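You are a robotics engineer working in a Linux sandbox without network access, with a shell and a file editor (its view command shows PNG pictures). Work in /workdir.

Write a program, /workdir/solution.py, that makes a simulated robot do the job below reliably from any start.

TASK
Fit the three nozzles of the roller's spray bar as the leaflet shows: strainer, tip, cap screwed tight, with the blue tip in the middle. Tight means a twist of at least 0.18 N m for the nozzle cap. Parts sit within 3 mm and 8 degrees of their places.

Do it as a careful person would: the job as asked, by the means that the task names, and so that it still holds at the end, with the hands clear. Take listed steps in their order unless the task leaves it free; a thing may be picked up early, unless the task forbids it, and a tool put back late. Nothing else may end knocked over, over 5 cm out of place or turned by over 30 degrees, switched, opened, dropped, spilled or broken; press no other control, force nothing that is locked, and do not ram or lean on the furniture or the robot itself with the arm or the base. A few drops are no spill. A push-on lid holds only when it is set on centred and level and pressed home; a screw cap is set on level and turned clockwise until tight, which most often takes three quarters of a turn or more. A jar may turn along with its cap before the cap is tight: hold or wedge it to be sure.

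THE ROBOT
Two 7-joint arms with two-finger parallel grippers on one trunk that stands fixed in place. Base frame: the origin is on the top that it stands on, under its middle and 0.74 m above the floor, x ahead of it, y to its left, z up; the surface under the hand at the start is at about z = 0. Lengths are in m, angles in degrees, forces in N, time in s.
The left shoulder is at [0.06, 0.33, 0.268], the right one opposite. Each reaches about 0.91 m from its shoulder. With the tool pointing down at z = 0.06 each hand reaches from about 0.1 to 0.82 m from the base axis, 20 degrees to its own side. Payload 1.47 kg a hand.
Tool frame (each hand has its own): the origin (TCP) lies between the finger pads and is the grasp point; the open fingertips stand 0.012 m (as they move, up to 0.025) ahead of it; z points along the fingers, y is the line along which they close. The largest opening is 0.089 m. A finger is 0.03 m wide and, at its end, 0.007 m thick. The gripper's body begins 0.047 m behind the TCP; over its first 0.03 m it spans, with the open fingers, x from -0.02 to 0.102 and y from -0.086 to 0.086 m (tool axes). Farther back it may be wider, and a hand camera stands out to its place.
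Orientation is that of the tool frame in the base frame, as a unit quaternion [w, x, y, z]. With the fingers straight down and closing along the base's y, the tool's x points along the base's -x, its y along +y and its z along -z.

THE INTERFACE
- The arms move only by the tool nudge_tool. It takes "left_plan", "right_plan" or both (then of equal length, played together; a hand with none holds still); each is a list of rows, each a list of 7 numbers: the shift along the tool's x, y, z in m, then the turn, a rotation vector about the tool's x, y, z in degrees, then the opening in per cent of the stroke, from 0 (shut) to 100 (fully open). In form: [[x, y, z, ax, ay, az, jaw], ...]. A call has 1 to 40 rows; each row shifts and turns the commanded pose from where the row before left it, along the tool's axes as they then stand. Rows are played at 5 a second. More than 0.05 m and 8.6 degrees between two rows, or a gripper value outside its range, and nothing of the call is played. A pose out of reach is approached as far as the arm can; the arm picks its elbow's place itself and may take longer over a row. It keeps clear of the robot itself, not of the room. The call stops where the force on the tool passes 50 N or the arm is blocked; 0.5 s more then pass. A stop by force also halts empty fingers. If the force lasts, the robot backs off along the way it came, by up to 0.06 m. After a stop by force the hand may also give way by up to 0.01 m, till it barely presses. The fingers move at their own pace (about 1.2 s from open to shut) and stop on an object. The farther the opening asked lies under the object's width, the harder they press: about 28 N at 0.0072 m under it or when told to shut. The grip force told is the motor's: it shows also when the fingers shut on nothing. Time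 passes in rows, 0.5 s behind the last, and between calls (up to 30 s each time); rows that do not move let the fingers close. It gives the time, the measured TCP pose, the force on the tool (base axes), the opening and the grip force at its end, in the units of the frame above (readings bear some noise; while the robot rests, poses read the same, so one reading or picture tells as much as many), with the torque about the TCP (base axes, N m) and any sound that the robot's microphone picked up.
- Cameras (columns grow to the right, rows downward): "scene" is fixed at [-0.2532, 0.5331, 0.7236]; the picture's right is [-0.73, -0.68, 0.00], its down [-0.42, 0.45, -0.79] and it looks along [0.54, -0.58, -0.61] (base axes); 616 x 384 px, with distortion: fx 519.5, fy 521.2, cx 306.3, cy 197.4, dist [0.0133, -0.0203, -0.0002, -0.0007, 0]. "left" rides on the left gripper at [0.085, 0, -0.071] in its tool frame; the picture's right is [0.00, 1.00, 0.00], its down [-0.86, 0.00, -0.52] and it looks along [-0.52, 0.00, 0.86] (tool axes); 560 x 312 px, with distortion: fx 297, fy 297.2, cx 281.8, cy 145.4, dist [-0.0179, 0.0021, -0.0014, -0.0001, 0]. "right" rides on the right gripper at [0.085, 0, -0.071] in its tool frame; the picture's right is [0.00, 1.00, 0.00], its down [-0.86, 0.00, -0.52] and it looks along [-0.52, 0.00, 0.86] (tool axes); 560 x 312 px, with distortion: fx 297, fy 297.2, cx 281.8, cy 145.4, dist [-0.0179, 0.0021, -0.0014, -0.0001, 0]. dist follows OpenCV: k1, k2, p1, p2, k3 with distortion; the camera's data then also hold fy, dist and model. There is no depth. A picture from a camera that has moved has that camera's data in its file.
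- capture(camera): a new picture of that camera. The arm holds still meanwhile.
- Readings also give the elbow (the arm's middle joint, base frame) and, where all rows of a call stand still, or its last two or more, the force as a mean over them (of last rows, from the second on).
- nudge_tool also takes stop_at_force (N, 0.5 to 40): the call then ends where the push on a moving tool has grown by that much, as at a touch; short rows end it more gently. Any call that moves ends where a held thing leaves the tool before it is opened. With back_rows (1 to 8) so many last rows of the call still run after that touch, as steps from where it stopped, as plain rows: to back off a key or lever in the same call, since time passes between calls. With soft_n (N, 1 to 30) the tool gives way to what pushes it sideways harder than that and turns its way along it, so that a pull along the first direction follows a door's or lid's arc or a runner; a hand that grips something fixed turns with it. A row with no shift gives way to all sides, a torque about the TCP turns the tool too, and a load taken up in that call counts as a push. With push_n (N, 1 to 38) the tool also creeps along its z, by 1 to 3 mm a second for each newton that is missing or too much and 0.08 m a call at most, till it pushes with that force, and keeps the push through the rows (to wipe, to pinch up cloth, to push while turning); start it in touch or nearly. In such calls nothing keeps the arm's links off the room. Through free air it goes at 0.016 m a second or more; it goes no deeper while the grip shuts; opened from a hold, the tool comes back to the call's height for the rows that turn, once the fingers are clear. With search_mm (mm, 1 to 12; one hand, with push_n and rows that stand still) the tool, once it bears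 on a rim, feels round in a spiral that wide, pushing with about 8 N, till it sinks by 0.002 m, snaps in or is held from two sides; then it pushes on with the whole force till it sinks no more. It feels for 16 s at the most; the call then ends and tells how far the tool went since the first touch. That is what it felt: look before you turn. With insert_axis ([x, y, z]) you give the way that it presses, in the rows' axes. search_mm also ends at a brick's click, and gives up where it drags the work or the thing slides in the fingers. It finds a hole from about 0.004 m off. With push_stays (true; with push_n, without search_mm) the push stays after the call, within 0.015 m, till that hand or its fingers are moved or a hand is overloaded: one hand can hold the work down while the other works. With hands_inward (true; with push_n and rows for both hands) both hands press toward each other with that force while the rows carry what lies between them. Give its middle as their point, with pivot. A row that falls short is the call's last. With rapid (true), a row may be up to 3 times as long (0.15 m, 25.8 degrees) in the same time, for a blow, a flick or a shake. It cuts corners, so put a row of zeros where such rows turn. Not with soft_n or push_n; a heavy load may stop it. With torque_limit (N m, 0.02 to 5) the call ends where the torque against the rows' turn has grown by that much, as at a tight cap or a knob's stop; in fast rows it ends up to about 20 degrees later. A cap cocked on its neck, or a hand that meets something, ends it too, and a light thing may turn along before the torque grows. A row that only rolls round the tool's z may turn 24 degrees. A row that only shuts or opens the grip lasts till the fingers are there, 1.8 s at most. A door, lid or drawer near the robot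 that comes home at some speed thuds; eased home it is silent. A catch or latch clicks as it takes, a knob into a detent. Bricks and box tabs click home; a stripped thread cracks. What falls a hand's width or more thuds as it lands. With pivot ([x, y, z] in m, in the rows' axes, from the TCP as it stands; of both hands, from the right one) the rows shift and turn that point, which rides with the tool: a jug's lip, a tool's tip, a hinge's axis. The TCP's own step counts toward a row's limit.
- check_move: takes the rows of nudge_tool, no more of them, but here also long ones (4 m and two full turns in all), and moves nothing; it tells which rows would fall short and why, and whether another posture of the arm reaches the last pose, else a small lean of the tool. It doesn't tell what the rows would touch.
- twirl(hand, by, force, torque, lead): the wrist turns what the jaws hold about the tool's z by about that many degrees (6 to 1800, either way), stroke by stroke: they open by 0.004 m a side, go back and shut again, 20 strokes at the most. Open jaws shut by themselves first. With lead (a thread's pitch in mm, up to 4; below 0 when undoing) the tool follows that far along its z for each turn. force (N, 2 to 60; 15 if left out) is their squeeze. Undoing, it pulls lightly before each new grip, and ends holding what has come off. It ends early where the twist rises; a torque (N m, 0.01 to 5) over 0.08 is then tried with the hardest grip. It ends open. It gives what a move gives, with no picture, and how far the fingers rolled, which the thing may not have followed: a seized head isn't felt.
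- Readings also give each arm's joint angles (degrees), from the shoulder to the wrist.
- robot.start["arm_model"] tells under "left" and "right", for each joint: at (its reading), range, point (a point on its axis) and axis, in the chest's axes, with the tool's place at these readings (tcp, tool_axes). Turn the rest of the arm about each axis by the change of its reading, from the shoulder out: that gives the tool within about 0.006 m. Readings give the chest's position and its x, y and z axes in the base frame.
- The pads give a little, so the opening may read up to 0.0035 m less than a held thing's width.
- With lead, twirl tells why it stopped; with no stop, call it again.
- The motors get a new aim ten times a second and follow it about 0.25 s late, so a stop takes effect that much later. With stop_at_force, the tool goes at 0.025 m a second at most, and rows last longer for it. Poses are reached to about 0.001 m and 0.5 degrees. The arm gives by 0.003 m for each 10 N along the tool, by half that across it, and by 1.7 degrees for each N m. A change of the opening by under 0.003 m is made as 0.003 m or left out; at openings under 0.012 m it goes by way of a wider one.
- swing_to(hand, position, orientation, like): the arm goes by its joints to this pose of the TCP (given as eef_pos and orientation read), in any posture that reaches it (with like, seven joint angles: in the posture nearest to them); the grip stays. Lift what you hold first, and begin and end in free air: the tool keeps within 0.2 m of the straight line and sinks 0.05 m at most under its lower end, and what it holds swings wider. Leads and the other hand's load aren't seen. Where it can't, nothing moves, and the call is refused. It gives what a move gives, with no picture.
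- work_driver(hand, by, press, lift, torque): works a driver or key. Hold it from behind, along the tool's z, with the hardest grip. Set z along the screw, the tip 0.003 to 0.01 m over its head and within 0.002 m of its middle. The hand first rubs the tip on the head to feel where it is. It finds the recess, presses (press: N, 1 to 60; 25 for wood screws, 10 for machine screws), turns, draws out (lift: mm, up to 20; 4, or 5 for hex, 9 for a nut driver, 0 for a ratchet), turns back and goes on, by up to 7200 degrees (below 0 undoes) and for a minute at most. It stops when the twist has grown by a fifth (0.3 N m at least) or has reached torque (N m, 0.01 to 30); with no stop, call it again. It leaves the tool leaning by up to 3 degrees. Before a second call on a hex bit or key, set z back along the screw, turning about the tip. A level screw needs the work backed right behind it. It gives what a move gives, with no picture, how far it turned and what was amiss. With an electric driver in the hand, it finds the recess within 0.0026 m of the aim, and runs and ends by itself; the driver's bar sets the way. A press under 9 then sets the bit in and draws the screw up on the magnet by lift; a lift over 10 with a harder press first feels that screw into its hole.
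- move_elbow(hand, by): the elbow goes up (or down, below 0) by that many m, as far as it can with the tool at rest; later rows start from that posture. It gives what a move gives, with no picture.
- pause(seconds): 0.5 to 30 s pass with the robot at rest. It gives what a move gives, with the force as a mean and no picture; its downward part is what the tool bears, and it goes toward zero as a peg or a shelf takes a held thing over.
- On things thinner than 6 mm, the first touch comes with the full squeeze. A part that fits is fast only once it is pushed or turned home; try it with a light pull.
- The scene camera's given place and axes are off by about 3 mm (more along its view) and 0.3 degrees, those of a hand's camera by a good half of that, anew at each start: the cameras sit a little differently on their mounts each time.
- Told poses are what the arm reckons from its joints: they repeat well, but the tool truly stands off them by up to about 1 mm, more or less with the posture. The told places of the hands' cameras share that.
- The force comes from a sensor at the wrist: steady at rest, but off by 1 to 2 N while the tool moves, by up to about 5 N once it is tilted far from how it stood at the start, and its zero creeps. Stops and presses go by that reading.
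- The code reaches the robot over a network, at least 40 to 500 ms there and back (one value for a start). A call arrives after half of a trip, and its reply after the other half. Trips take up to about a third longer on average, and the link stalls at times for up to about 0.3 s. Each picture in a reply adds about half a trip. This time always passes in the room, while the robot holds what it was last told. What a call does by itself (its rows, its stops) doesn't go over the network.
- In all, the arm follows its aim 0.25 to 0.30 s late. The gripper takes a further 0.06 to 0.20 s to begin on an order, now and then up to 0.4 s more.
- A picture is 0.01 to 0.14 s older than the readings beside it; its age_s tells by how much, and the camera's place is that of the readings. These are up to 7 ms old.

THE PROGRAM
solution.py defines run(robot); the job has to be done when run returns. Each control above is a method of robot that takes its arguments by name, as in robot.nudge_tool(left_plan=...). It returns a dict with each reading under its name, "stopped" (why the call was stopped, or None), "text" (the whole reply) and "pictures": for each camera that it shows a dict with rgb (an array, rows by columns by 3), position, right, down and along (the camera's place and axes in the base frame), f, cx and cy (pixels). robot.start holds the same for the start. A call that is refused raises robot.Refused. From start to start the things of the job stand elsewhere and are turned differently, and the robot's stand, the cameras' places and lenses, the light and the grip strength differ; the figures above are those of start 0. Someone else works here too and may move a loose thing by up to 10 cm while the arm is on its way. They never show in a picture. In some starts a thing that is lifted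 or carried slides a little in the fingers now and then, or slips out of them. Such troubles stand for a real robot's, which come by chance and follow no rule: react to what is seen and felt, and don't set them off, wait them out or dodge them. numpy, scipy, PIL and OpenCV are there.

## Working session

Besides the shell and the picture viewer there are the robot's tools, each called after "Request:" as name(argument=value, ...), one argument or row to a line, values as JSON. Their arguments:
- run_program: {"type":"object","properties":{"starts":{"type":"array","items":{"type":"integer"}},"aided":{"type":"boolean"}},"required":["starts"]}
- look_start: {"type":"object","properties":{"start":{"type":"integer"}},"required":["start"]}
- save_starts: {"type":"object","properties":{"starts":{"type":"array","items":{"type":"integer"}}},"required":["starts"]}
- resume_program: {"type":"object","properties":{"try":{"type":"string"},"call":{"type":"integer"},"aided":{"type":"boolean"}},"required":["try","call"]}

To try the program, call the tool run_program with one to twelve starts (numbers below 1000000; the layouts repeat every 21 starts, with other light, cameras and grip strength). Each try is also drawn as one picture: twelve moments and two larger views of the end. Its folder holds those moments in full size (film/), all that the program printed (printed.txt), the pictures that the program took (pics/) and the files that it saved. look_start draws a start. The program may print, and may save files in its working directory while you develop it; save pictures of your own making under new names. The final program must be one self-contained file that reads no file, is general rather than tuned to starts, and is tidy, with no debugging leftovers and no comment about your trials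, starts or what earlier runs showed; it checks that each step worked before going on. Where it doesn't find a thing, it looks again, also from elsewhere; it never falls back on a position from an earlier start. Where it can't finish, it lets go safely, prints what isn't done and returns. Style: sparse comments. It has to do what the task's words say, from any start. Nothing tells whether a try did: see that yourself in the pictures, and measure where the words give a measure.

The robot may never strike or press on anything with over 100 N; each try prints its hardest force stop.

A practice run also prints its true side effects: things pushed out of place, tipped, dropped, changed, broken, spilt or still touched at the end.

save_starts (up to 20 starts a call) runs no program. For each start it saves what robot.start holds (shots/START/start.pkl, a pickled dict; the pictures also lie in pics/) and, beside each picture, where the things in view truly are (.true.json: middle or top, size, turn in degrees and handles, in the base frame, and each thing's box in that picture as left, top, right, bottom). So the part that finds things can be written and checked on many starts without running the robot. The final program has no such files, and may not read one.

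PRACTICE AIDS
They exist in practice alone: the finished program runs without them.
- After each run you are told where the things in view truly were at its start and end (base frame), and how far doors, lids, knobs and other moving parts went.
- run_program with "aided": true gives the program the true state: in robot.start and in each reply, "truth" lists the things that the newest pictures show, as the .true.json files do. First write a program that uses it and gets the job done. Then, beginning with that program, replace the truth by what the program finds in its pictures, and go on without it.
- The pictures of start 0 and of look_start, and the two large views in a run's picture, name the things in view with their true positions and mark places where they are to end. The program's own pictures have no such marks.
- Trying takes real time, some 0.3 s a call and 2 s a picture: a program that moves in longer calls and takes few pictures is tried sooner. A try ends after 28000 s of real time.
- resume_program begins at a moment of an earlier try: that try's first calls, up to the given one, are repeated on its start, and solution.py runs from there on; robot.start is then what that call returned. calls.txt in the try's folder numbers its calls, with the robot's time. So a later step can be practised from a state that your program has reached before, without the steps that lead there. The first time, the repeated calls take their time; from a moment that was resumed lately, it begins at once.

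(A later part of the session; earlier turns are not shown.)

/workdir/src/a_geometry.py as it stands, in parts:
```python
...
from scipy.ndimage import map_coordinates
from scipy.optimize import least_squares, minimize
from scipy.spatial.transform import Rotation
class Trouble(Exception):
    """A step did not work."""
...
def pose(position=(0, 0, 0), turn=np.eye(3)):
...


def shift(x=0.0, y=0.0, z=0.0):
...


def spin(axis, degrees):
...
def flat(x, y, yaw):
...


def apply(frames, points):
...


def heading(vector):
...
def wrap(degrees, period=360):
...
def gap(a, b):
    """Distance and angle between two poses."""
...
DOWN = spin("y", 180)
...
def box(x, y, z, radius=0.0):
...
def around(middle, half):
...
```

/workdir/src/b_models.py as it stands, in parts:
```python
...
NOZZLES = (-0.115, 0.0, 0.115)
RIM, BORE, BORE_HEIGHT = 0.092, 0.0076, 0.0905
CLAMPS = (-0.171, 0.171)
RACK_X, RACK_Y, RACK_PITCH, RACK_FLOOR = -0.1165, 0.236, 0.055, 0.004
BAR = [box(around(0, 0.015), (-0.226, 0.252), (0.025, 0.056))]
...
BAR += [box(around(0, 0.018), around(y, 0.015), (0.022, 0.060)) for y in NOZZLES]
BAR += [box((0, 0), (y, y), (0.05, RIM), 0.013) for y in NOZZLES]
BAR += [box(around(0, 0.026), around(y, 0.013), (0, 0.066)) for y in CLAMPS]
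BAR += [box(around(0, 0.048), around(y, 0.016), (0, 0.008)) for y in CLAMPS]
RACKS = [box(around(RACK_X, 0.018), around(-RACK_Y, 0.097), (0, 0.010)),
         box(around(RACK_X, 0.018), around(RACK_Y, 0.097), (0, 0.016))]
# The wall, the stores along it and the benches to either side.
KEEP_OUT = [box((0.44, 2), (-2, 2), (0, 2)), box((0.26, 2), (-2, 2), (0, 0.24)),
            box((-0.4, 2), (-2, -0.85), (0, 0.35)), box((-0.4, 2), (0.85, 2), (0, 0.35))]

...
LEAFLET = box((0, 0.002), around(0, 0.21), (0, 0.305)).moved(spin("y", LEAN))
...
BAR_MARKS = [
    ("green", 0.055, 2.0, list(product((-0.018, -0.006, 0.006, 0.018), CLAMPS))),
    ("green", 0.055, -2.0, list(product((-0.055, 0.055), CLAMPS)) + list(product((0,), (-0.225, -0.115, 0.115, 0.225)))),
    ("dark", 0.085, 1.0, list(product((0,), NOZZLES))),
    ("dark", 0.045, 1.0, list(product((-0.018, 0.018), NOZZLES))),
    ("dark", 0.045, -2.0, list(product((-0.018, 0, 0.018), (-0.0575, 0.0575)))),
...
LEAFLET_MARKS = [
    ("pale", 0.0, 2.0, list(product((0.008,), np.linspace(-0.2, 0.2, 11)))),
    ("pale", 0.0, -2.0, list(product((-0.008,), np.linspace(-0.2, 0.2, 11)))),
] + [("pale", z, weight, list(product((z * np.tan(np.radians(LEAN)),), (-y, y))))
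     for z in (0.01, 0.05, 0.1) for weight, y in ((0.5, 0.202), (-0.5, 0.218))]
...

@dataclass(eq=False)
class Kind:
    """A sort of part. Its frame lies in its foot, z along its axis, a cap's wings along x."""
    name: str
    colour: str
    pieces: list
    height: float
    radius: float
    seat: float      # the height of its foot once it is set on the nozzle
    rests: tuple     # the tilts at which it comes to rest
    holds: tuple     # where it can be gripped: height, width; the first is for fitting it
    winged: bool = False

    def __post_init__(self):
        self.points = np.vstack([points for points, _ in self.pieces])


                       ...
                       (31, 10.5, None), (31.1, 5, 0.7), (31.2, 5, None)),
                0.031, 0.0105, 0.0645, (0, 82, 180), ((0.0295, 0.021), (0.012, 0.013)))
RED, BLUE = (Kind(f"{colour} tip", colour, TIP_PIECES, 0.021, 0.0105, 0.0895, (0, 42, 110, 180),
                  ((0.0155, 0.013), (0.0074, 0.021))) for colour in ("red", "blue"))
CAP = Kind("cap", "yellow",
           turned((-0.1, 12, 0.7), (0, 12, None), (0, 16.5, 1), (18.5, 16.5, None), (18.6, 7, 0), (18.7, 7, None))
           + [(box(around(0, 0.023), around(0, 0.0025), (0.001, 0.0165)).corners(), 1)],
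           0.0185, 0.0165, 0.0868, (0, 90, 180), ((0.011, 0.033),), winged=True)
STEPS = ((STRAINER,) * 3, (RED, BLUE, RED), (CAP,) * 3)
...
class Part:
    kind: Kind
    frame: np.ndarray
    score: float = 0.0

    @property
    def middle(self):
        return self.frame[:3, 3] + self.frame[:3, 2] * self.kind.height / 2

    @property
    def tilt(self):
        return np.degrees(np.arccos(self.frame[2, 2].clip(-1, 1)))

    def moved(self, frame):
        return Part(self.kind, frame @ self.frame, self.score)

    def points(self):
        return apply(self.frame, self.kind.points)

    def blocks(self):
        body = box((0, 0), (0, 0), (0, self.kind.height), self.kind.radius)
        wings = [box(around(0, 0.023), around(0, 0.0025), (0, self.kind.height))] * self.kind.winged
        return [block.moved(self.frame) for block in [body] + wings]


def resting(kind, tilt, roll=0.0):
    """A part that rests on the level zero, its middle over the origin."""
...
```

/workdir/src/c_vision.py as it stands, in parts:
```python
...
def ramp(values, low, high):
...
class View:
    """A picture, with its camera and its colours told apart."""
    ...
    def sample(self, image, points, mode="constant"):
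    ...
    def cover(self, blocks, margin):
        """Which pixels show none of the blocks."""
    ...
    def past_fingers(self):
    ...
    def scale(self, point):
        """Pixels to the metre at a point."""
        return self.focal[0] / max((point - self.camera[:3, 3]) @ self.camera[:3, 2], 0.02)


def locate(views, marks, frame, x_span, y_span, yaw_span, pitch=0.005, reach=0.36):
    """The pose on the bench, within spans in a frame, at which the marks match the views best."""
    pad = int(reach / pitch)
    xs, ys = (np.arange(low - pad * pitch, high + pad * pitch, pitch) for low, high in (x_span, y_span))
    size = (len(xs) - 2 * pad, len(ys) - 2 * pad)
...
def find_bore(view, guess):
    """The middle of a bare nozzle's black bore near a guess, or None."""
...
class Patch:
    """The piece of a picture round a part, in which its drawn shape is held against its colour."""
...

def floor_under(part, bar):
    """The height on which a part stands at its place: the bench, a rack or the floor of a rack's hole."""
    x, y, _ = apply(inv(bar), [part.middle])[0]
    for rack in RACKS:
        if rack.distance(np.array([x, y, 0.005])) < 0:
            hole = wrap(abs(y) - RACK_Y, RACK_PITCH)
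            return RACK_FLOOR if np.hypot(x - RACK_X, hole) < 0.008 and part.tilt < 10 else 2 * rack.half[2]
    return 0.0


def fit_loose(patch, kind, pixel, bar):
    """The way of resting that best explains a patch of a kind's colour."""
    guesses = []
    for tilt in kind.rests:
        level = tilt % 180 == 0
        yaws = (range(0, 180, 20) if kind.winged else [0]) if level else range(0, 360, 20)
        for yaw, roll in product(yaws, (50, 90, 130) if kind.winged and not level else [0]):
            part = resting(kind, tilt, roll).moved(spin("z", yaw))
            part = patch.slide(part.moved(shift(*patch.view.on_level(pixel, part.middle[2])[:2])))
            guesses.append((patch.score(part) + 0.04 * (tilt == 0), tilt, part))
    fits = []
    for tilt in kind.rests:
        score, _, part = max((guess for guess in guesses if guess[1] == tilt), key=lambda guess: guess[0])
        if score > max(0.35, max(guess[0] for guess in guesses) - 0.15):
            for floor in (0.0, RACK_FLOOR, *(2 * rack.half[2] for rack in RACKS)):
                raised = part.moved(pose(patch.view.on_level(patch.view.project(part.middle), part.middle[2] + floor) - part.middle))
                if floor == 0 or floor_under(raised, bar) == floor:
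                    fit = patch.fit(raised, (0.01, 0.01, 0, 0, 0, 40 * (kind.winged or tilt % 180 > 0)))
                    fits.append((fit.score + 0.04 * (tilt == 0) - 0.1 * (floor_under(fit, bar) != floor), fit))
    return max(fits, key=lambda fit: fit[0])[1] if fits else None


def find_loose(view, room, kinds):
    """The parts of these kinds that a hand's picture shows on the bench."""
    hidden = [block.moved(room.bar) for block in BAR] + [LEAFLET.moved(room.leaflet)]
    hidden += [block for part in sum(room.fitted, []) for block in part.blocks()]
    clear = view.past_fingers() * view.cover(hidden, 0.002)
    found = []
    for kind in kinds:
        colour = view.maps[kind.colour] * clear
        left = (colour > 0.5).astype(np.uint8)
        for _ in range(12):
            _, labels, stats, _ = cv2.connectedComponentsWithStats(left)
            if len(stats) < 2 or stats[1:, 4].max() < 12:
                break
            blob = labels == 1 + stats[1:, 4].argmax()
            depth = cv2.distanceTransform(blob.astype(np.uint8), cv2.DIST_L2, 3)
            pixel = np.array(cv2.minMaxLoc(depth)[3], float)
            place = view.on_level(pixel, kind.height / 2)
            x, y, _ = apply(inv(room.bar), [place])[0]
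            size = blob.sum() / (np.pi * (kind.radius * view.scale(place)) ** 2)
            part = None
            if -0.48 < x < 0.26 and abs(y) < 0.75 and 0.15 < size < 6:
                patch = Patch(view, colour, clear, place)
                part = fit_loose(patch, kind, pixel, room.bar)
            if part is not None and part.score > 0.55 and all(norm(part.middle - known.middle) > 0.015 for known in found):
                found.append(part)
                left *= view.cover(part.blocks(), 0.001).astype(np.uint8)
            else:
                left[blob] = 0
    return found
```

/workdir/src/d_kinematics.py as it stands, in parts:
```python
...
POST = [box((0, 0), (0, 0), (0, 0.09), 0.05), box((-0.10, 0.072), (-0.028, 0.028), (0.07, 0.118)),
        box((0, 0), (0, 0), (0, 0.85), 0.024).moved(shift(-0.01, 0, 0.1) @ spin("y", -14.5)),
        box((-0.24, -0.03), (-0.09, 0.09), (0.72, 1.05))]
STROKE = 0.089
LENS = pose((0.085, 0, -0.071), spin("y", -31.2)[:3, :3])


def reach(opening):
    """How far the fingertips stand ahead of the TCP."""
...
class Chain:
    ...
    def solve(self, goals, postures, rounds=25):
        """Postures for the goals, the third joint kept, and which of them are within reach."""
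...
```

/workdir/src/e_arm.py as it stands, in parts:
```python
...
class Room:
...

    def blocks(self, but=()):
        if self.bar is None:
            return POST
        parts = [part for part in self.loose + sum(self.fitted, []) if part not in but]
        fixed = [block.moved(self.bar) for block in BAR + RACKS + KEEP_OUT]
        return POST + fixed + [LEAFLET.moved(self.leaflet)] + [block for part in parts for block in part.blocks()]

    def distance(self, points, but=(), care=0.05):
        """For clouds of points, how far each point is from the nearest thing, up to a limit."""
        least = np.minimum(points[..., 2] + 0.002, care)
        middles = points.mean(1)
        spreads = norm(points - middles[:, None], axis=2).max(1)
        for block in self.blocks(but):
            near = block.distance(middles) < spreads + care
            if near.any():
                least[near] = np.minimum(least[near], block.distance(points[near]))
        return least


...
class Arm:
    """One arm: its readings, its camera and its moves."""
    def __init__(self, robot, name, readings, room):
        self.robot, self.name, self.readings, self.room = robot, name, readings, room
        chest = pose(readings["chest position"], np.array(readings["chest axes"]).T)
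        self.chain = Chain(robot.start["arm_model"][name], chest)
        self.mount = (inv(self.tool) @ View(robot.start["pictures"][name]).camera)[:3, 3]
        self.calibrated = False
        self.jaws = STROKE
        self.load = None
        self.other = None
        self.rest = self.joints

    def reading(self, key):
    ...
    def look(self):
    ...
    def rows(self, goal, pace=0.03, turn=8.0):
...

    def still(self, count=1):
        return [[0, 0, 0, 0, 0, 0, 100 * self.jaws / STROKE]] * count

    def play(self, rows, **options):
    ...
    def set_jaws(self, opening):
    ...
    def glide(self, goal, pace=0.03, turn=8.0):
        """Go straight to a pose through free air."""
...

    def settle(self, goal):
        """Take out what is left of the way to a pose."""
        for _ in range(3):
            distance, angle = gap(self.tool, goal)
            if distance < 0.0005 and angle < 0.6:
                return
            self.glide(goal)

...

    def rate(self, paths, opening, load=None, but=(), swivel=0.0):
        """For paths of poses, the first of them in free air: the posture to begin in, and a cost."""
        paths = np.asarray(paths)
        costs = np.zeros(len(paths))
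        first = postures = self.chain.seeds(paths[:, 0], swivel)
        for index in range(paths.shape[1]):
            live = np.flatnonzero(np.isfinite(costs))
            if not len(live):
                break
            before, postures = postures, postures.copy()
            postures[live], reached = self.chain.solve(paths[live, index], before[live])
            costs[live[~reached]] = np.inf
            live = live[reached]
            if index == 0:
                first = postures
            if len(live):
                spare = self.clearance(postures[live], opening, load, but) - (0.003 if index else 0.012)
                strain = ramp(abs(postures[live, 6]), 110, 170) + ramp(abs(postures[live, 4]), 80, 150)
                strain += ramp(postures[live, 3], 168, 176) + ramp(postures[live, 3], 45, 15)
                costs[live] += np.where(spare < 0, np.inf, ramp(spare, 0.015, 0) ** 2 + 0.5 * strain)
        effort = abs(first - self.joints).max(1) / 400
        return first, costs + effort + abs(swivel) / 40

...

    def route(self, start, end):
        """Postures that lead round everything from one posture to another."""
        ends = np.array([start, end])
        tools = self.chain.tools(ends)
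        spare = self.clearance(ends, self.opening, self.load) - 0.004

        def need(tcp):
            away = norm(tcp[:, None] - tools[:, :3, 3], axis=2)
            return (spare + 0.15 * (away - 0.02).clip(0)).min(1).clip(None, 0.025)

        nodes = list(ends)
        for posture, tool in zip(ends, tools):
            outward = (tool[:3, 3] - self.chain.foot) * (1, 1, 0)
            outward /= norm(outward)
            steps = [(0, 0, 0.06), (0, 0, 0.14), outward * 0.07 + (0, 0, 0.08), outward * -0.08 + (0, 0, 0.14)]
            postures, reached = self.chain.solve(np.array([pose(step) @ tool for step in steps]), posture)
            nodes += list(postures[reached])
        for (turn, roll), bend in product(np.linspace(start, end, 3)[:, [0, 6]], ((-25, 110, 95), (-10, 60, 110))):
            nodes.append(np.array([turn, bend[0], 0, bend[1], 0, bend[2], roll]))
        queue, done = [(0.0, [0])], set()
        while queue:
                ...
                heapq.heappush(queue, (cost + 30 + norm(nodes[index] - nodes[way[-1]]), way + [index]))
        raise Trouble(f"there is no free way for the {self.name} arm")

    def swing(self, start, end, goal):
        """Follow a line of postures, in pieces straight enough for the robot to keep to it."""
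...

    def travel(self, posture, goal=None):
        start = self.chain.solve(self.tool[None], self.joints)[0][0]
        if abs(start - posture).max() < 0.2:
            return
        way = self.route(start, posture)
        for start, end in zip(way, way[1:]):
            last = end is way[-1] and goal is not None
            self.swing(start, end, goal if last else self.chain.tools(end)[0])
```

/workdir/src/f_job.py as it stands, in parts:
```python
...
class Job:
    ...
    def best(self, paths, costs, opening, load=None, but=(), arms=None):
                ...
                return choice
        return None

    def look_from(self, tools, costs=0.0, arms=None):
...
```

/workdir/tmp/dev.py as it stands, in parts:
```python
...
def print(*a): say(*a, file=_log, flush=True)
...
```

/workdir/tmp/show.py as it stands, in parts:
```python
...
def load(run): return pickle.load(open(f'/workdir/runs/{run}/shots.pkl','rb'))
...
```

View /workdir/tmp/v.png

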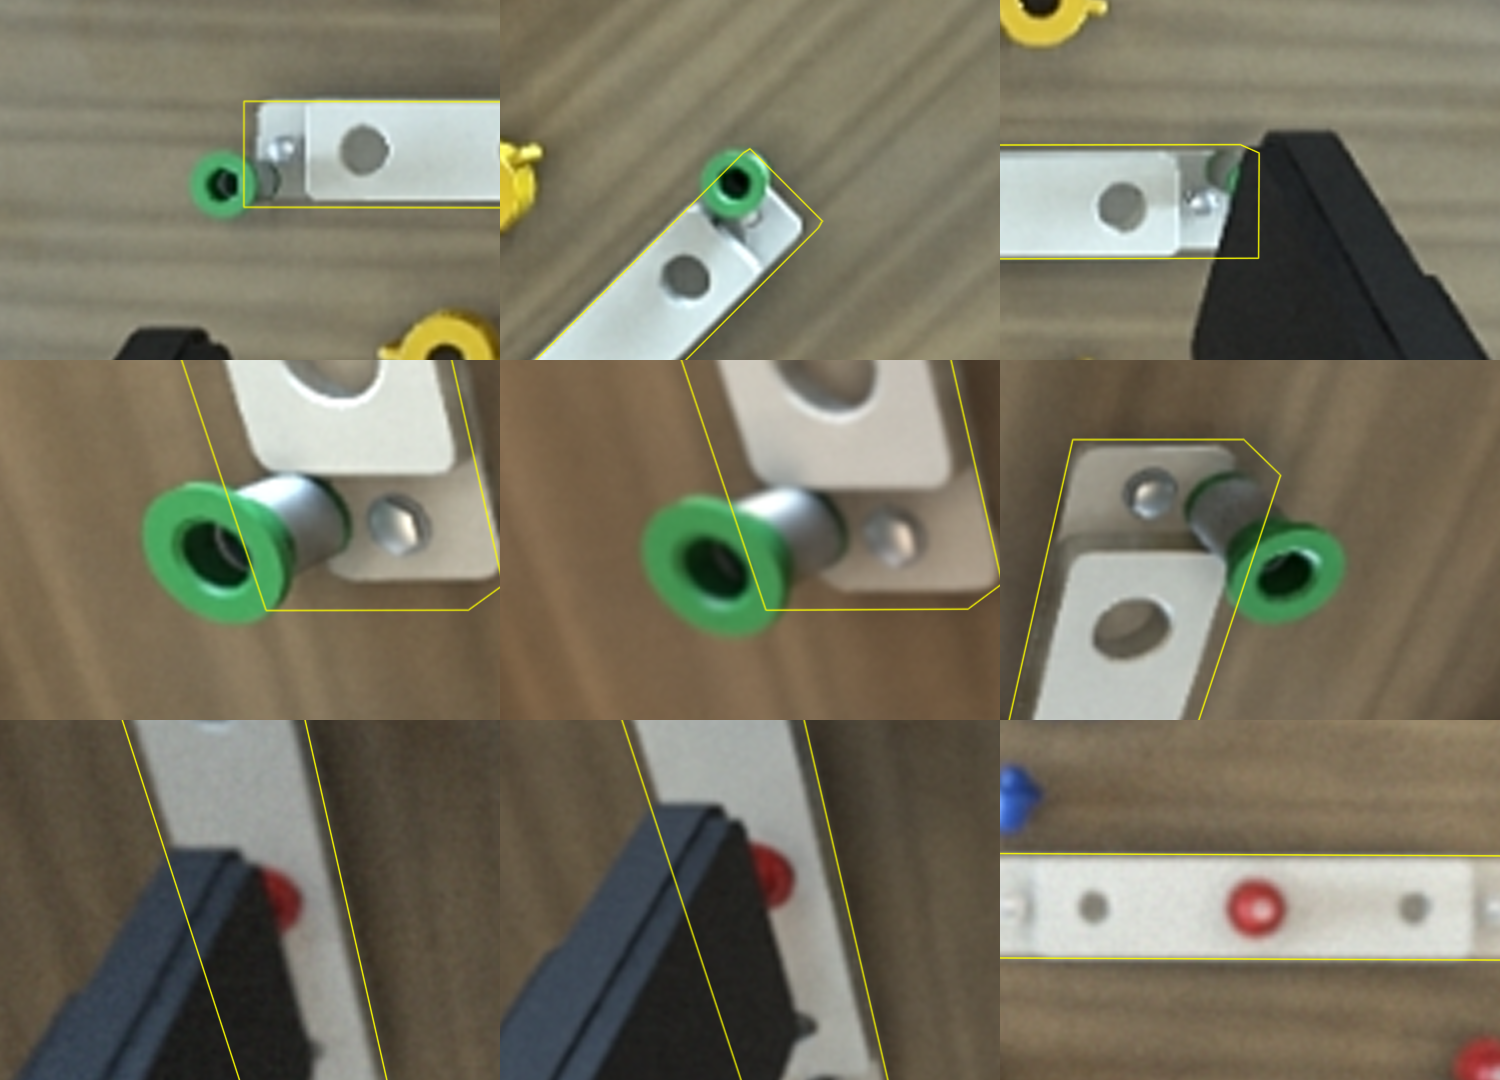

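```bash
cd /workdir && python - <<'E'
import re
def sub(f,a,b,n=1):
    s=open(f).read(); assert s.count(a)>=1,(f,a); open(f,'w').write(s.replace(a,b) if n==0 else s.replace(a,b,n))
sub('src/a_geometry.py','import least_squares, minimize','import least_squares')
f='src/b_models.py'
sub(f,'0.0076, 0.0905','0.0076, 0.0915')
sub(f,'BAR += [box((0, 0), (y, y), (0.05, RIM), 0.013) for y in NOZZLES]\n','')
sub(f,'''RACKS = [box(around(RACK_X, 0.018), around(-RACK_Y, 0.097), (0, 0.010)),
         box(around(RACK_X, 0.018), around(RACK_Y, 0.097), (0, 0.016))]
''','''NECKS = [box((0, 0), (y, y), (0.05, RIM), 0.013) for y in NOZZLES]
RACKS = [box(around(RACK_X, 0.0175), around(y, 0.078), (0, top)) for y, top in ((-RACK_Y, 0.010), (RACK_Y, 0.016))]
RACK_FEET = [box(around(RACK_X, 0.0175), around(y, 0.096), (0, RACK_FLOOR)) for y in (-RACK_Y, RACK_Y)]
''')
sub(f,'''KEEP_OUT = [box((0.44, 2), (-2, 2), (0, 2)), box((0.26, 2), (-2, 2), (0, 0.24)),
''','''KEEP_OUT = [box((0.6, 2), (-2, 2), (0, 2)), box((0.44, 2), (-2, 2), (0, 0.55)), box((0.26, 2), (-2, 2), (0, 0.24)),
''')
sub(f,'((0.0295, 0.021), (0.012, 0.013)))','((0.0295, 0.021), (0.012, 0.013), (0.005, 0.013)))')
sub(f,'((0.011, 0.033),), winged=True)','((0.009, 0.033), (0.014, 0.033), (0.009, 0.046)), winged=True)')
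sub(f,'''    score: float = 0.0

    @property
    def middle''','''    score: float = 0.0
    detail: float = 0.0

    @property
    def middle''')
sub(f,'frame @ self.frame, self.score)','frame @ self.frame, self.score, self.detail)')
f='src/c_vision.py'
s=open(f).read()
i=s.index('def floor_under'); j=s.index('def fit_loose')
s=s[:i]+'''def refit(view, part, leeway, axes=np.eye(3), hidden=()):
    """A part's pose, adjusted to a hand's picture."""
    clear = view.past_fingers() * view.cover(hidden, 0.002)
    return Patch(view, view.maps[part.kind.colour] * clear, clear, part.middle).fit(part, leeway, axes)


def floor_under(part, bar):
    """The height on which a part stands at its place: the bench, a rack, its foot or the floor of a hole."""
    x, y, _ = apply(inv(bar), [part.middle])[0]
    for rack, foot in zip(RACKS, RACK_FEET):
        if rack.distance(np.array([x, y, 0.002])) < 0:
            hole = wrap(abs(y) - RACK_Y, RACK_PITCH)
            return RACK_FLOOR if np.hypot(x - RACK_X, hole) < 0.008 and part.tilt < 10 else 2 * rack.half[2]
        if foot.distance(np.array([x, y, 0.002])) < 0.002:
            return RACK_FLOOR
    return 0.0


'''+s[j:]
i=s.index('def find_loose'); j=s.index('    found = []\n',i)
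s=s[:i]+'''def find_loose(view, clear, bar, kinds):
    """The parts of these kinds that the clear pixels of a picture show on the bench."""
'''+s[j:].replace('room.bar','bar')
s=s.replace('''                found.append(part)
''','''                part.detail = view.detail(part.middle)
                found.append(part)
''')
s=s.replace('''        return self.focal[0] / max((point - self.camera[:3, 3]) @ self.camera[:3, 2], 0.02)
''','''        return self.focal[0] / max((point - self.camera[:3, 3]) @ self.camera[:3, 2], 0.02)

    def detail(self, point):
        """Pixels to the metre along the bench, the worst way."""
        ray = self.camera[:3, 3] - point
        return self.focal[0] * ray[2] / (ray @ ray)
''')
open(f,'w').write(s)

f='src/e_arm.py'
s=open(f).read()
i=s.index('    def blocks(self, but=()):'); j=s.index('    def distance(self, points, but')
s=s[:i]+'''    def furniture(self, but=()):
        """The bar with what is fitted to it, but for the nozzles named, and the leaflet."""
        blocks = [block.moved(self.bar) for block in BAR] + [LEAFLET.moved(self.leaflet)]
        for index, (neck, parts) in enumerate(zip(NECKS, self.fitted)):
            if index not in but:
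                blocks += [neck.moved(self.bar)] + [block for part in parts for block in part.blocks()]
        return blocks

    def blocks(self, but=()):
        if self.bar is None:
            return POST
        blocks = POST + self.furniture(but) + [block.moved(self.bar) for block in RACKS + RACK_FEET + KEEP_OUT]
        return blocks + [block for part in self.loose if part not in but for block in part.blocks()]

    def wanted(self):
        return [step[index] for index, parts in enumerate(self.fitted) for step in STEPS[len(parts):]]

    def note(self, view):
        """Bring the loose parts up to date with a picture."""
        clear = view.past_fingers() * view.cover(self.furniture(), 0.002)
        found = find_loose(view, clear, self.bar, dict.fromkeys(self.wanted()))
        kept = []
        for part in self.loose:
            points = part.points()
            plain = view.detail(part.middle) > min(0.7 * part.detail, 700) and view.sample(clear, points).mean() > 0.7
            gone = view.sample(view.maps[part.kind.colour], (points + part.middle) / 2).mean() < 0.1
            if not (plain and (gone or twin(part, found))):
                kept.append(part)
        self.loose = kept + [part for part in found if not twin(part, kept)]

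'''+s[j:]
s=s.replace('''@dataclass
class Room:''','''def twin(part, parts, within=0.03):
    """The nearest of the parts that may be the same one, or None."""
    near = [other for other in parts if other.kind is part.kind and norm(other.middle - part.middle) < within]
    return min(near, key=lambda other: norm(other.middle - part.middle), default=None)


@dataclass
class Room:''')
s=s.replace("        self.calibrated = False\n","")
s=s.replace('''    def settle(self, goal):''','''    def feel(self, goal, force, pace):
        """Go toward a pose; whether the tool met something on the way."""
        return bool(self.play(self.rows(goal, pace), stop_at_force=force))

    def retreat(self, goal):
        if self.play(self.rows(goal, 0.015)):
            self.glide(goal, 0.015)

    def holds(self):
        return self.opening > self.jaws + 0.003

    def settle(self, goal):''')
s=s.replace('''opening, load, but) - (0.003 if index else 0.012)''','''opening, None if index else self.load, but) - (0.003 if index else 0.012)''')
s=s.replace('def rate(self, paths, opening, load=None, but=(), swivel=0.0):','def rate(self, paths, opening, but, swivel):')
i=s.index('    def route(self'); j=s.index('        ends = np.array([start, end])')
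s=s[:i]+'''    def route(self, end):
        """Postures that lead round everything to a posture, or None."""
        start = self.chain.solve(self.tool[None], self.joints)[0][0]
'''+s[j:]
s=s.replace('((-25, 110, 95), (-10, 60, 110))):','((-25, 110, 95), (-10, 60, 110), UPRIGHT)):')
s=s.replace('''        raise Trouble(f"there is no free way for the {self.name} arm")
''','''        return None
''')
i=s.index('    def travel(self')
s=s[:i]+'''    def travel(self, posture, goal=None):
        """Go to a posture; whether there was a free way."""
        way = self.route(posture)
        if way is None:
            return False
        goals = self.chain.tools(np.array(way[1:]))
        if goal is not None:
            goals[-1] = goal
        for leg in zip(way, way[1:], goals):
            self.swing(*leg)
        return True

    def park(self):
        posture = np.array([-70, UPRIGHT[0], 0, UPRIGHT[1], 0, UPRIGHT[2], 0.0])
        if abs(self.joints - posture).max() > 5 and not self.travel(posture):
            raise Trouble(f"the {self.name} arm has no free way back")
        self.rest = posture


class Arms:
    """Both arms, of which one works while the other stands aside."""

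    def __init__(self, robot, room):
        readings = dict(robot.start)
        left, right = self.both = [Arm(robot, name, readings, room) for name in ("left", "right")]
        left.other, right.other = right, left
        self.active = left

    def options(self, paths, costs, opening, but, arms):
        order = np.argsort(costs)
        for swivels, batch in product(((0,), (-35, 35), (-70, 70)), np.array_split(order, len(order) // 200 + 1)):
            options = []
            for arm, swivel in product(arms, swivels):
                postures, extra = arm.rate(paths[batch], opening, but, swivel)
                totals = costs[batch] + extra + 0.4 * (arm is not self.active)
                options += [(total, arm, *option) for total, *option in zip(totals, batch, postures) if total < np.inf]
            yield from sorted(options, key=lambda option: option[0])[:5]

    def approach(self, paths, costs, opening, but=(), arms=None):
        """Bring a hand to the beginning of the best path; the index of that path, or None."""
        if not len(paths):
            return None
        paths, costs = np.array(paths), np.broadcast_to(np.array(costs, float), len(paths))
        for _, arm, index, posture in self.options(paths, costs, opening, but, arms or self.both):
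            if arm is not self.active:
                self.active.park()
                self.active = arm
            if arm.load is None and abs(arm.jaws - opening) > 0.001:
                arm.set_jaws(opening)
            if arm.travel(posture, paths[index, 0]):
                return index
        return None

    def look_from(self, tools, costs, arms=None):
        found = self.approach(np.array(tools)[:, None], costs, STROKE, arms=arms) is not None
        return self.active.look() if found else None

    def look_down(self, place, height):
        """A picture from above a place, if need be a slanting one."""
        ways = list(product(range(0, 360, 45), (8, 30)))
        tools = [place @ spin("z", yaw) @ spin("y", slant) @ shift(z=height) @ DOWN @ inv(LENS) for yaw, slant in ways]
        return self.look_from(tools, [abs(np.sin(np.radians(yaw))) + slant / 15 for yaw, slant in ways])
'''
open(f,'w').write(s)
sub('src/d_kinematics.py','STROKE = 0.089\n','STROKE = 0.089\nUPRIGHT = (-12, 35, 45)  # shoulder, elbow and wrist of an arm that stands aside\n')
E
cat > src/f_grasps.py <<'E'


# ---------------------------------------------------------------- grasps

HOVER, PLAY, SQUEEZE, STEEPEST = 0.07, 0.011, 0.008, 62


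@dataclass
class Grasp:
    tool: np.ndarray
    width: float
    cost: float


def grasp_pose(part, hold, yaw, lean, across, depth):
    """Where the tool stands to close across a part's axis, or None if a wider piece is in the way."""
    height, width = hold
    tool = shift(z=height) @ spin("z", yaw) @ DOWN @ spin("y", lean) @ shift(across, 0, depth - reach(width))
    x, y, z = apply(inv(tool), part.kind.points).T
    wider = (abs(x) < 0.017) & (z < reach(width) + 0.0012) & (abs(y) > width / 2 + 0.001)
    return None if wider.any() else part.frame @ tool


def lowest_fingertip(tool, width):
    return apply(tool, list(product((-0.0155, 0.0155), (0,), (reach(width),))))[:, 2].min()


def settings(load, width):
    """The ways to set a held part down over the origin: its tilt, the tool's tilt and the tool's pose."""
    x, _, z = load.frame[:3, 2]
    for tilt in {sign * tilt for tilt in load.kind.rests for sign in (-1, 1)}:
        pitch = wrap(tilt - heading((-z, -x)))
        if abs(pitch) <= STEEPEST:
            tool = DOWN @ spin("y", pitch)
            part = load.moved(tool)
            tool = shift(*-part.middle[:2], -part.points()[:, 2].min()) @ tool
            if lowest_fingertip(tool, width) > 0.0015:
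                yield abs(tilt), abs(pitch), tool


def fitting_grasps(part):
    """Grasps along the axis of a part that points upward."""
    hold = part.kind.holds[0]
    for yaw, across, depth in product(range(0, 360, 15), (0, -0.004, 0.004), (0.005, 0.003)):
        tool = grasp_pose(part, hold, yaw, 0, across, depth)
        if tool is not None and part.tilt < 50:
            yield Grasp(tool, hold[1], 100 * abs(across) - 150 * depth + part.kind.winged * abs(wrap(yaw, 180)) / 60)


def shifting_grasps(part):
    """Grasps with which a part can be set down elsewhere, and more upright if it is not."""
    level = abs(part.frame[2, 2]) > 0.999
    yaws = range(0, 360, 30) if level else heading(part.frame[2]) + np.array([0, 180])
    for yaw, lean in product(yaws, range(-180, 180, 10 if level else 5)):
        pitch = Part(part.kind, part.frame @ spin("z", yaw) @ spin("y", lean)).tilt
        if pitch > STEEPEST:
            continue
        for (rank, hold), across, depth in product(enumerate(part.kind.holds), (0, -0.011, -0.006, 0.006, 0.011), (0.005, 0.003)):
            tool = grasp_pose(part, hold, yaw, lean, across, depth)
            if tool is None or lowest_fingertip(tool, hold[1]) < 0.0015:
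                continue
            costs = [tilt / 20 + slant / 60 - 100 * min(lowest_fingertip(setting, hold[1]), 0.005)
                     for tilt, slant, setting in settings(part.moved(inv(tool)), hold[1]) if tilt < max(part.tilt - 5, 1)]
            if costs:
                yield Grasp(tool, hold[1], min(costs) + pitch / 60 + 0.3 * rank + 50 * abs(across) - 150 * depth)
E
rm src/f_job.py
cat > src/g_job.py <<'E'


# ---------------------------------------------------------------- the job

# Places in the bar frame to look down on, the likeliest first.
LOOKOUTS = [(-0.04, -0.17), (-0.26, -0.17), (-0.26, 0.17), (-0.04, 0.17), (-0.15, 0.45), (-0.15, -0.45), (-0.12, 0.0),
            (0.06, -0.35), (0.06, 0.0), (0.06, 0.35), (-0.34, 0.42), (-0.34, 0.0), (-0.34, -0.42)]
# Where to feel for the seat, round the place at which it was seen.
PROBES = np.array([(0, 0), (1.5, 0), (-1.5, 0), (0, 1.5), (0, -1.5), (3, 0), (-3, 0)]) / 1000
TIGHT = 0.3


class Job:
    def __init__(self, robot):
        self.robot, self.room = robot, Room()
        self.arms = Arms(robot, self.room)
        self.nozzles = {}
        self.tight = set()

    # -- finding things

    def place_furniture(self, views):
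        bar, score = locate(views, BAR_MARKS, np.eye(4), (0.1, 0.75), (-0.55, 0.55), (-90, 90))
        if score > 2:
            self.room.bar = bar
            self.room.leaflet, _ = locate(views, LEAFLET_MARKS, bar, (0.0, 0.26), (-0.25, 0.25), (-35, 35))
        return score > 2

    def look_out(self, x, y):
        return self.arms.look_down(self.room.bar @ shift(x, y), 0.42)

    def survey(self):
        views = [View(picture) for picture in self.robot.start["pictures"].values()]
        found = self.place_furniture(views)
        for arm in self.arms.both:
            if not found:
                arm.glide(shift(z=0.15) @ arm.tool)
            arm.park()
        for y in (0.0, -0.25, 0.25):
            if not found:
                views += filter(None, [self.arms.look_down(shift(0.3, y), 0.6)])
                found = self.place_furniture(views)
        if not found:
            raise Trouble("the spray bar was not found")
        near = list(filter(None, (self.look_out(x, y) for x, y in LOOKOUTS[:4])))
        self.place_furniture(views + near)
        for arm in (self.arms.active, self.arms.active.other):
            self.calibrate(arm)
        self.align_bar()
        for view in near:
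            self.room.note(view)
        for x, y in LOOKOUTS[4:]:
            if len(self.room.loose) < len(self.room.wanted()) and (view := self.look_out(x, y)):
                self.room.note(view)

    def calibrate(self, arm):
        """Look at each bare nozzle from two sides, for its place and for the true place of the camera."""
        sightings = []
        for index, y in enumerate(NOZZLES):
            nozzle = self.room.bar @ shift(0, y, RIM)
            for side in (90, -90)[::(-1) ** index]:
                yaws = np.arange(-60, 61, 20)
                tools = [nozzle @ spin("z", side + yaw) @ shift(0.05 * (index == 1), 0, 0.06) @ DOWN for yaw in yaws]
                view = self.arms.look_from(tools, abs(yaws) / 20, [arm])
                bore = None if view is None else find_bore(view, nozzle[:3, 3])
                if bore is not None:
                    sightings.append((index, view, bore))
        if len(sightings) < 2:
            return

        def misses(values):
            result = [0.15 * values[:3]]
            for index, view, bore in sightings:
                ray, offset = bore - view.camera[:3, 3], view.tool[:3, :3] @ values[:3]
                result.append((bore + offset - ray * offset[2] / ray[2])[:2] - values[3 + 2 * index:5 + 2 * index])
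            return np.concatenate(result) * 1000

        start = apply(self.room.bar, [(0, y, 0) for y in NOZZLES])[:, :2].ravel()
        solution = least_squares(misses, np.concatenate([np.zeros(3), start]), x_scale=0.001, loss="soft_l1")
        arm.mount = arm.mount + solution.x[:3]
        for (index, _, _), miss in zip(sightings, solution.fun[3:].reshape(-1, 2)):
            if norm(miss) < 1.2:
                self.nozzles[arm, index] = solution.x[3 + 2 * index:5 + 2 * index]

    def align_bar(self):
        if not all(self.serving(index) for index in range(len(NOZZLES))):
            raise Trouble("the three bare nozzles were not all found")
        along, middle = np.polyfit([NOZZLES[index] for _, index in self.nozzles], list(self.nozzles.values()), 1)
        self.room.bar = flat(*middle, heading(along) - 90)

    def serving(self, index):
        return [arm for arm in self.arms.both if (arm, index) in self.nozzles]

    def find(self, kind, rank):
        """A loose part of a kind, just seen from near."""
        lookouts = list(LOOKOUTS)
        while True:
            parts = sorted((part for part in self.room.loose if part.kind is kind), key=lambda part: part.middle[1])
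            if parts:
                part = parts[rank % len(parts)]
                self.room.loose.remove(part)
                view = self.arms.look_down(flat(*part.middle[:2], heading(self.room.bar[:, 0])), 0.26)
                if view:
                    self.room.note(view)
                if seen := twin(part, self.room.loose, 0.02):
                    return seen
            elif lookouts:
                if view := self.look_out(*lookouts.pop(0)):
                    self.room.note(view)
            else:
                raise Trouble(f"no {kind.name} was found")

    # -- handling

    def pick(self, part, grasps, arms=None):
        """Take a part with the best grasp that is free; whether there was one."""
        view = None
        for _ in range(5):
            options = list(grasps(part))
            opening = max([2 * part.kind.radius] + [option.width for option in options]) + PLAY
            costs = [option.cost + (gap(view.tool, option.tool)[1] / 30 if view else 0) for option in options]
            paths = [[shift(z=HOVER) @ option.tool, option.tool] for option in options]
            choice = self.arms.approach(paths, costs, opening, [part], arms)
            if choice is None:
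                return False
            arm = self.arms.active
            if view and np.less(gap(view.tool, arm.tool), (0.012, 20)).all():
                self.take(arm, part, options[choice])
                return True
            view = arm.look()
            self.room.note(view)
            seen = twin(part, self.room.loose, 0.12)
            if seen is None:
                break
            part = seen
        raise Trouble(f"the {part.kind.name} is not where it was")

    def take(self, arm, part, grasp):
        name, opening = part.kind.name, arm.jaws
        try:
            if arm.feel(grasp.tool, 5, 0.003):
                raise Trouble(f"the fingers met something beside the {name}")
            seen = refit(arm.look(), part, (0.005, 0.005, 0, 0, 0, 0), hidden=self.room.furniture())
            if seen.score < 0.5 or norm(seen.middle - part.middle) > 0.005:
                raise Trouble(f"the {name} is not between the fingers")
            arm.settle(pose(seen.middle - part.middle) @ grasp.tool)
            arm.set_jaws(min(grasp.width, 2 * part.kind.radius) - SQUEEZE)
            if not arm.holds() or arm.opening > grasp.width + 0.002:
                arm.set_jaws(opening)
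                raise Trouble(f"the {name} was not gripped as meant")
            arm.load = part.moved(inv(grasp.tool))
            self.room.loose.remove(part)
        finally:
            arm.retreat(shift(z=HOVER) @ grasp.tool)

    def load_has_slid(self, arm):
        """Measure where the part sits in the fingers; whether it has left its place there."""
        view, axes = arm.look(), arm.tool[:3, :3]
        if not arm.holds():
            raise Trouble(f"the {arm.load.kind.name} slipped out of the fingers")
        meant = arm.load.moved(view.tool)
        near = refit(view, meant, (0.003, 0.001, 0, 0, 0, 0), axes)
        free = refit(view, near, (0.003, 0.001, 0.003, 0, 10, 0), axes)
        slid = near.score < 0.5 or norm(near.middle - meant.middle) > 0.002 or gap(free.frame, near.frame)[1] > 7
        arm.load = (free if slid else near).moved(inv(view.tool))
        return slid

    def put_down(self, arm, arms):
        """Set the held part on a free spot of the bench that one of these arms can reach."""
        spots = apply(self.room.bar, list(product(np.arange(-0.25, -0.05, 0.02), np.arange(-0.3, 0.31, 0.02), [0.0])))
        room = np.min([block.distance(spots) for block in self.room.blocks()], axis=0)
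        stretch = np.min([abs(norm(spots - other.chain.foot, axis=1) - 0.42) for other in arms], axis=0)
        costs = 6 * ramp(room, 0.07, 0.02) + 4 * ramp(stretch, 0.08, 0.25) + 2 * norm(spots - arm.tool[:3, 3], axis=1)
        ways = list(product(np.argsort(costs)[:60:4], range(0, 360, 30), settings(arm.load, arm.opening)))
        places = [flat(*spots[spot, :2], yaw) @ inv(self.room.bar @ flat(0, 0, 0)) @ self.room.bar @ tool for spot, yaw, (_, _, tool) in ways]
        opening = max(arm.opening, 2 * arm.load.kind.radius) + PLAY
        choice = self.arms.approach([[shift(z=0.04) @ place, shift(z=0.001) @ place] for place in places],
                                    [costs[spot] + tilt / 10 + pitch / 60 for spot, _, (tilt, pitch, _) in ways], opening, arms=[arm])
        if choice is None:
            raise Trouble(f"there is no room to set the {arm.load.kind.name} down")
        place, hover = places[choice], arm.tool
        self.load_has_slid(arm)
        try:
            arm.feel(shift(z=0.012) @ place, 3, 0.003) or arm.feel(shift(z=-0.004) @ place, 2, 0.0008)
            self.room.loose.append(arm.load.moved(arm.tool))
            arm.load = None
            arm.set_jaws(opening)
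        finally:
            arm.retreat(shift(z=0.02) @ hover)

    def recover(self, arms):
        arm = self.arms.active
        if arm.load is not None and not arm.holds():
            self.room.loose.append(resting(arm.load.kind, 0).moved(shift(*arm.tool[:2, 3])))
            arm.load = None
        if arm.load is not None:
            self.put_down(arm, arms)

    # -- fitting

    def set_on(self, arm, index):
        kind = arm.load.kind
        seat = shift(*self.nozzles[arm, index], kind.seat)
        rise = RIM + 0.04 - kind.seat
        opening = 2 * kind.radius + PLAY
        turns = [seat @ spin("z", yaw) for yaw in range(0, 360, 15)]
        choice = self.arms.approach([[shift(z=z) @ turn @ inv(arm.load.frame) for z in (rise, 0)] for turn in turns], 0, opening, [index], [arm])
        if choice is None:
            raise Trouble(f"the {arm.name} hand cannot reach nozzle {index + 1}")
        if self.load_has_slid(arm):
            raise Trouble(f"the {kind.name} slid in the fingers")
        goal = turns[choice] @ inv(arm.load.frame)
        try:
            self.feel_in(arm, goal)
            arm.load = None
            arm.set_jaws(opening)
        finally:
            arm.retreat(shift(z=rise if arm.load else 0.045) @ goal)
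        part = self.seen_on(arm, Part(kind, turns[choice]))
        if part.score < 0.55 or abs(part.frame[2, 3] - kind.seat) > 0.003:
            raise Trouble(f"the {kind.name} does not sit on nozzle {index + 1}")
        self.room.fitted[index].append(part)

    def feel_in(self, arm, goal):
        kind = arm.load.kind
        for x, y in PROBES:
            aim = goal @ shift(x, y)
            above = shift(z=kind.entry + 0.004) @ aim
            arm.retreat(shift(*arm.tool[:2, 3] - aim[:2, 3]) @ above) if x or y else arm.feel(above, 4, 0.004)
            arm.settle(above)
            arm.feel(shift(z=-0.002) @ aim, 3, 0.001)
            if not arm.holds():
                raise Trouble(f"the {kind.name} slipped out of the fingers")
            if arm.tool[2, 3] - goal[2, 3] < 0.35 * kind.entry:
                return
        raise Trouble(f"the {kind.name} did not go onto the nozzle")

    def seen_on(self, arm, part):
        """A part on a nozzle at the height and turn that a picture shows."""
        view = arm.look()
        axes = spin("z", heading(view.tool[:, 0]))[:3, :3]
        return refit(view, part, (0, 0.002, 0.005, 0, 0, 40 * part.kind.winged), axes)

    def fit(self, kind, index):
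        rank = 0
        for _ in range(10):
            try:
                self.recover(self.serving(index))
                part = self.find(kind, rank)
                if self.pick(part, fitting_grasps, self.serving(index)):
                    return self.set_on(self.arms.active, index)
                if not self.pick(self.find(kind, rank), shifting_grasps):
                    rank += 1
            except Trouble as trouble:
                print(f"Trying again: {trouble}.")
        raise Trouble(f"no {kind.name} could be fitted")

    def stroke(self, index):
        """Grip the cap anew and turn it clockwise as far as the hand can; whether it became tight."""
        cap, hold = self.room.fitted[index][-1], CAP.holds[0]
        for length, arm in product((180, 120, 60, 30), sorted(self.serving(index), key=lambda arm: arm is not self.arms.active)):
            seated = Part(CAP, shift(*self.nozzles[arm, index], CAP.seat) @ spin("z", heading(cap.frame[:, 0])))
            yaws = np.array([-25, 0, 25, 155, 180, 205])
            grips = [grasp_pose(seated, hold, yaw, 0, 0, 0.005) for yaw in yaws]
            paths = [[shift(z=0.045) @ grip] + [grip @ spin("z", turn) for turn in range(0, length + 1, 15)] for grip in grips]
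            choice = self.arms.approach(paths, abs(wrap(yaws, 180)) / 100, 0.056, [index], [arm])
            if choice is not None:
                break
        else:
            raise Trouble("no hand can turn the cap")
        try:
            if arm.feel(grips[choice], 5, 0.004):
                raise Trouble("the fingers met something beside the cap")
            arm.settle(grips[choice])
            slack = arm.reading("moment")[2]
            arm.set_jaws(hold[1] - SQUEEZE)
            if abs(arm.opening - hold[1]) > 0.004:
                raise Trouble("the cap was not gripped as meant")
            tight = self.turn(arm, length, slack)
            turned = inv(grips[choice]) @ arm.tool
        finally:
            arm.set_jaws(0.056)
            arm.retreat(shift(z=0.045) @ arm.tool)
        guess = Part(CAP, seated.frame @ spin("z", -heading(turned[:, 0])))
        cap = max((self.seen_on(arm, guess),), key=lambda part: part.score)
        self.room.fitted[index][-1] = cap
        return tight

    def turn(self, arm, length, slack):
        begin = heading(arm.tool[:, 0])
        stopped = arm.play(arm.roll(6) * (length // 6), push_n=5, torque_limit=0.15)
        while stopped and (begin - heading(arm.tool[:, 0]) + 30) % 360 - 30 < length:
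            if abs(arm.reading("moment")[2] - slack) >= TIGHT:
                return True
            arm.play(arm.roll(2.5) + arm.still())
        return False

    def screw(self, index):
        for _ in range(25):
            try:
                if self.stroke(index):
                    return self.tight.add(index)
            except Trouble as trouble:
                print(f"Trying again: {trouble}.")
        raise Trouble("the cap did not become tight")

    def work(self):
        self.survey()
        for number, step in enumerate(STEPS):
            for index, kind in enumerate(step):
                if len(self.room.fitted[index]) == number:
                    try:
                        self.fit(kind, index)
                        if kind is CAP:
                            self.screw(index)
                    except Trouble as trouble:
                        print(f"Nozzle {index + 1}: {trouble}.")

    def leave(self):
        self.recover(self.arms.both)
        self.arms.active.park()

    def undone(self):
        for index, parts in enumerate(self.room.fitted):
            missing = [step[index].name for step in STEPS[len(parts):]]
            if missing:
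                yield f"nozzle {index + 1} lacks its {', '.join(missing)}"
            elif index not in self.tight:
                yield f"the cap of nozzle {index + 1} is not tight"


def run(robot):
    job = Job(robot)
    for stage in (job.work, job.leave):
        try:
            stage()
        except Trouble as trouble:
            print(f"Stopped: {trouble}.")
    undone = "; ".join(job.undone())
    print(f"Not done: {undone}." if undone else "All three nozzles are fitted and tight.")
E
python - <<'E'
def sub(f,a,b):
    s=open(f).read(); assert a in s,(f,a); open(f,'w').write(s.replace(a,b,1))
sub('/workdir/src/g_job.py','flat(*spots[spot, :2], yaw) @ inv(self.room.bar @ flat(0, 0, 0)) @ self.room.bar @ tool','flat(*spots[spot, :2], yaw) @ tool')
sub('/workdir/src/e_arm.py','''    def still(self, count=1):
        return [[0, 0, 0, 0, 0, 0, 100 * self.jaws / STROKE]] * count
''','''    def roll(self, degrees):
        return [[0, 0, 0, 0, 0, degrees, 100 * self.jaws / STROKE]]

    def still(self):
        return self.roll(0)
''')
f='/workdir/src/b_models.py'
sub(f,"    rests: tuple ","    entry: float     # how far above that it first meets the nozzle\n    rests: tuple ")
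sub(f,"0.0645, (0, 82","0.0645, 0.0275, (0, 82")
sub(f,"0.0895, (0, 42","0.0895, 0.006, (0, 42")
sub(f,"0.0868, (0, 90","0.0868, 0.006, (0, 90")
E
grep -n "stopped\|Mz" runs/01[2-5]_start0/printed.txt | head -20; ls runs/017_start8 runs/015_start0
```

```text
runs/014_start0/printed.txt:46:swing right [ 0.3  -0.45 -0.01] err [ 9.8 -5.6 22.7] deg 0.71 t 15.0 F [-0.8, -1.2, 5.0] M [-0.22, -0.05, -0.02] w 0.0889 0.0 [-25.6, -4.3, -1.2, 166.9, -1.0, 18.1, -25.9] stopped (right hand): the force on the tool passed its limit at 50 N (the readings are from after the stop); the commanded pose is now the measured one 
runs/014_start0/printed.txt:69:swing right [ 0.56 -0.06  0.1 ] err [13.4  8.7 75.6] deg 1.04 t 20.5 F [-2.5, -1.7, 3.9] M [0.18, -0.14, 0.05] w 0.0891 0.2 [27.0, 23.7, 1.6, 94.6, -0.2, 60.8, 28.3] stopped (right hand): the force on the tool passed its limit at 50 N (the readings are from after the stop); the commanded pose is now the measured one 
runs/015_start0:
calls.txt
film
film.png
pics
printed.txt
shots.pkl
solution.py

runs/017_start8:
calls.txt
film
film.png
log.txt
pics
printed.txt
shots.pkl
solution.py
```

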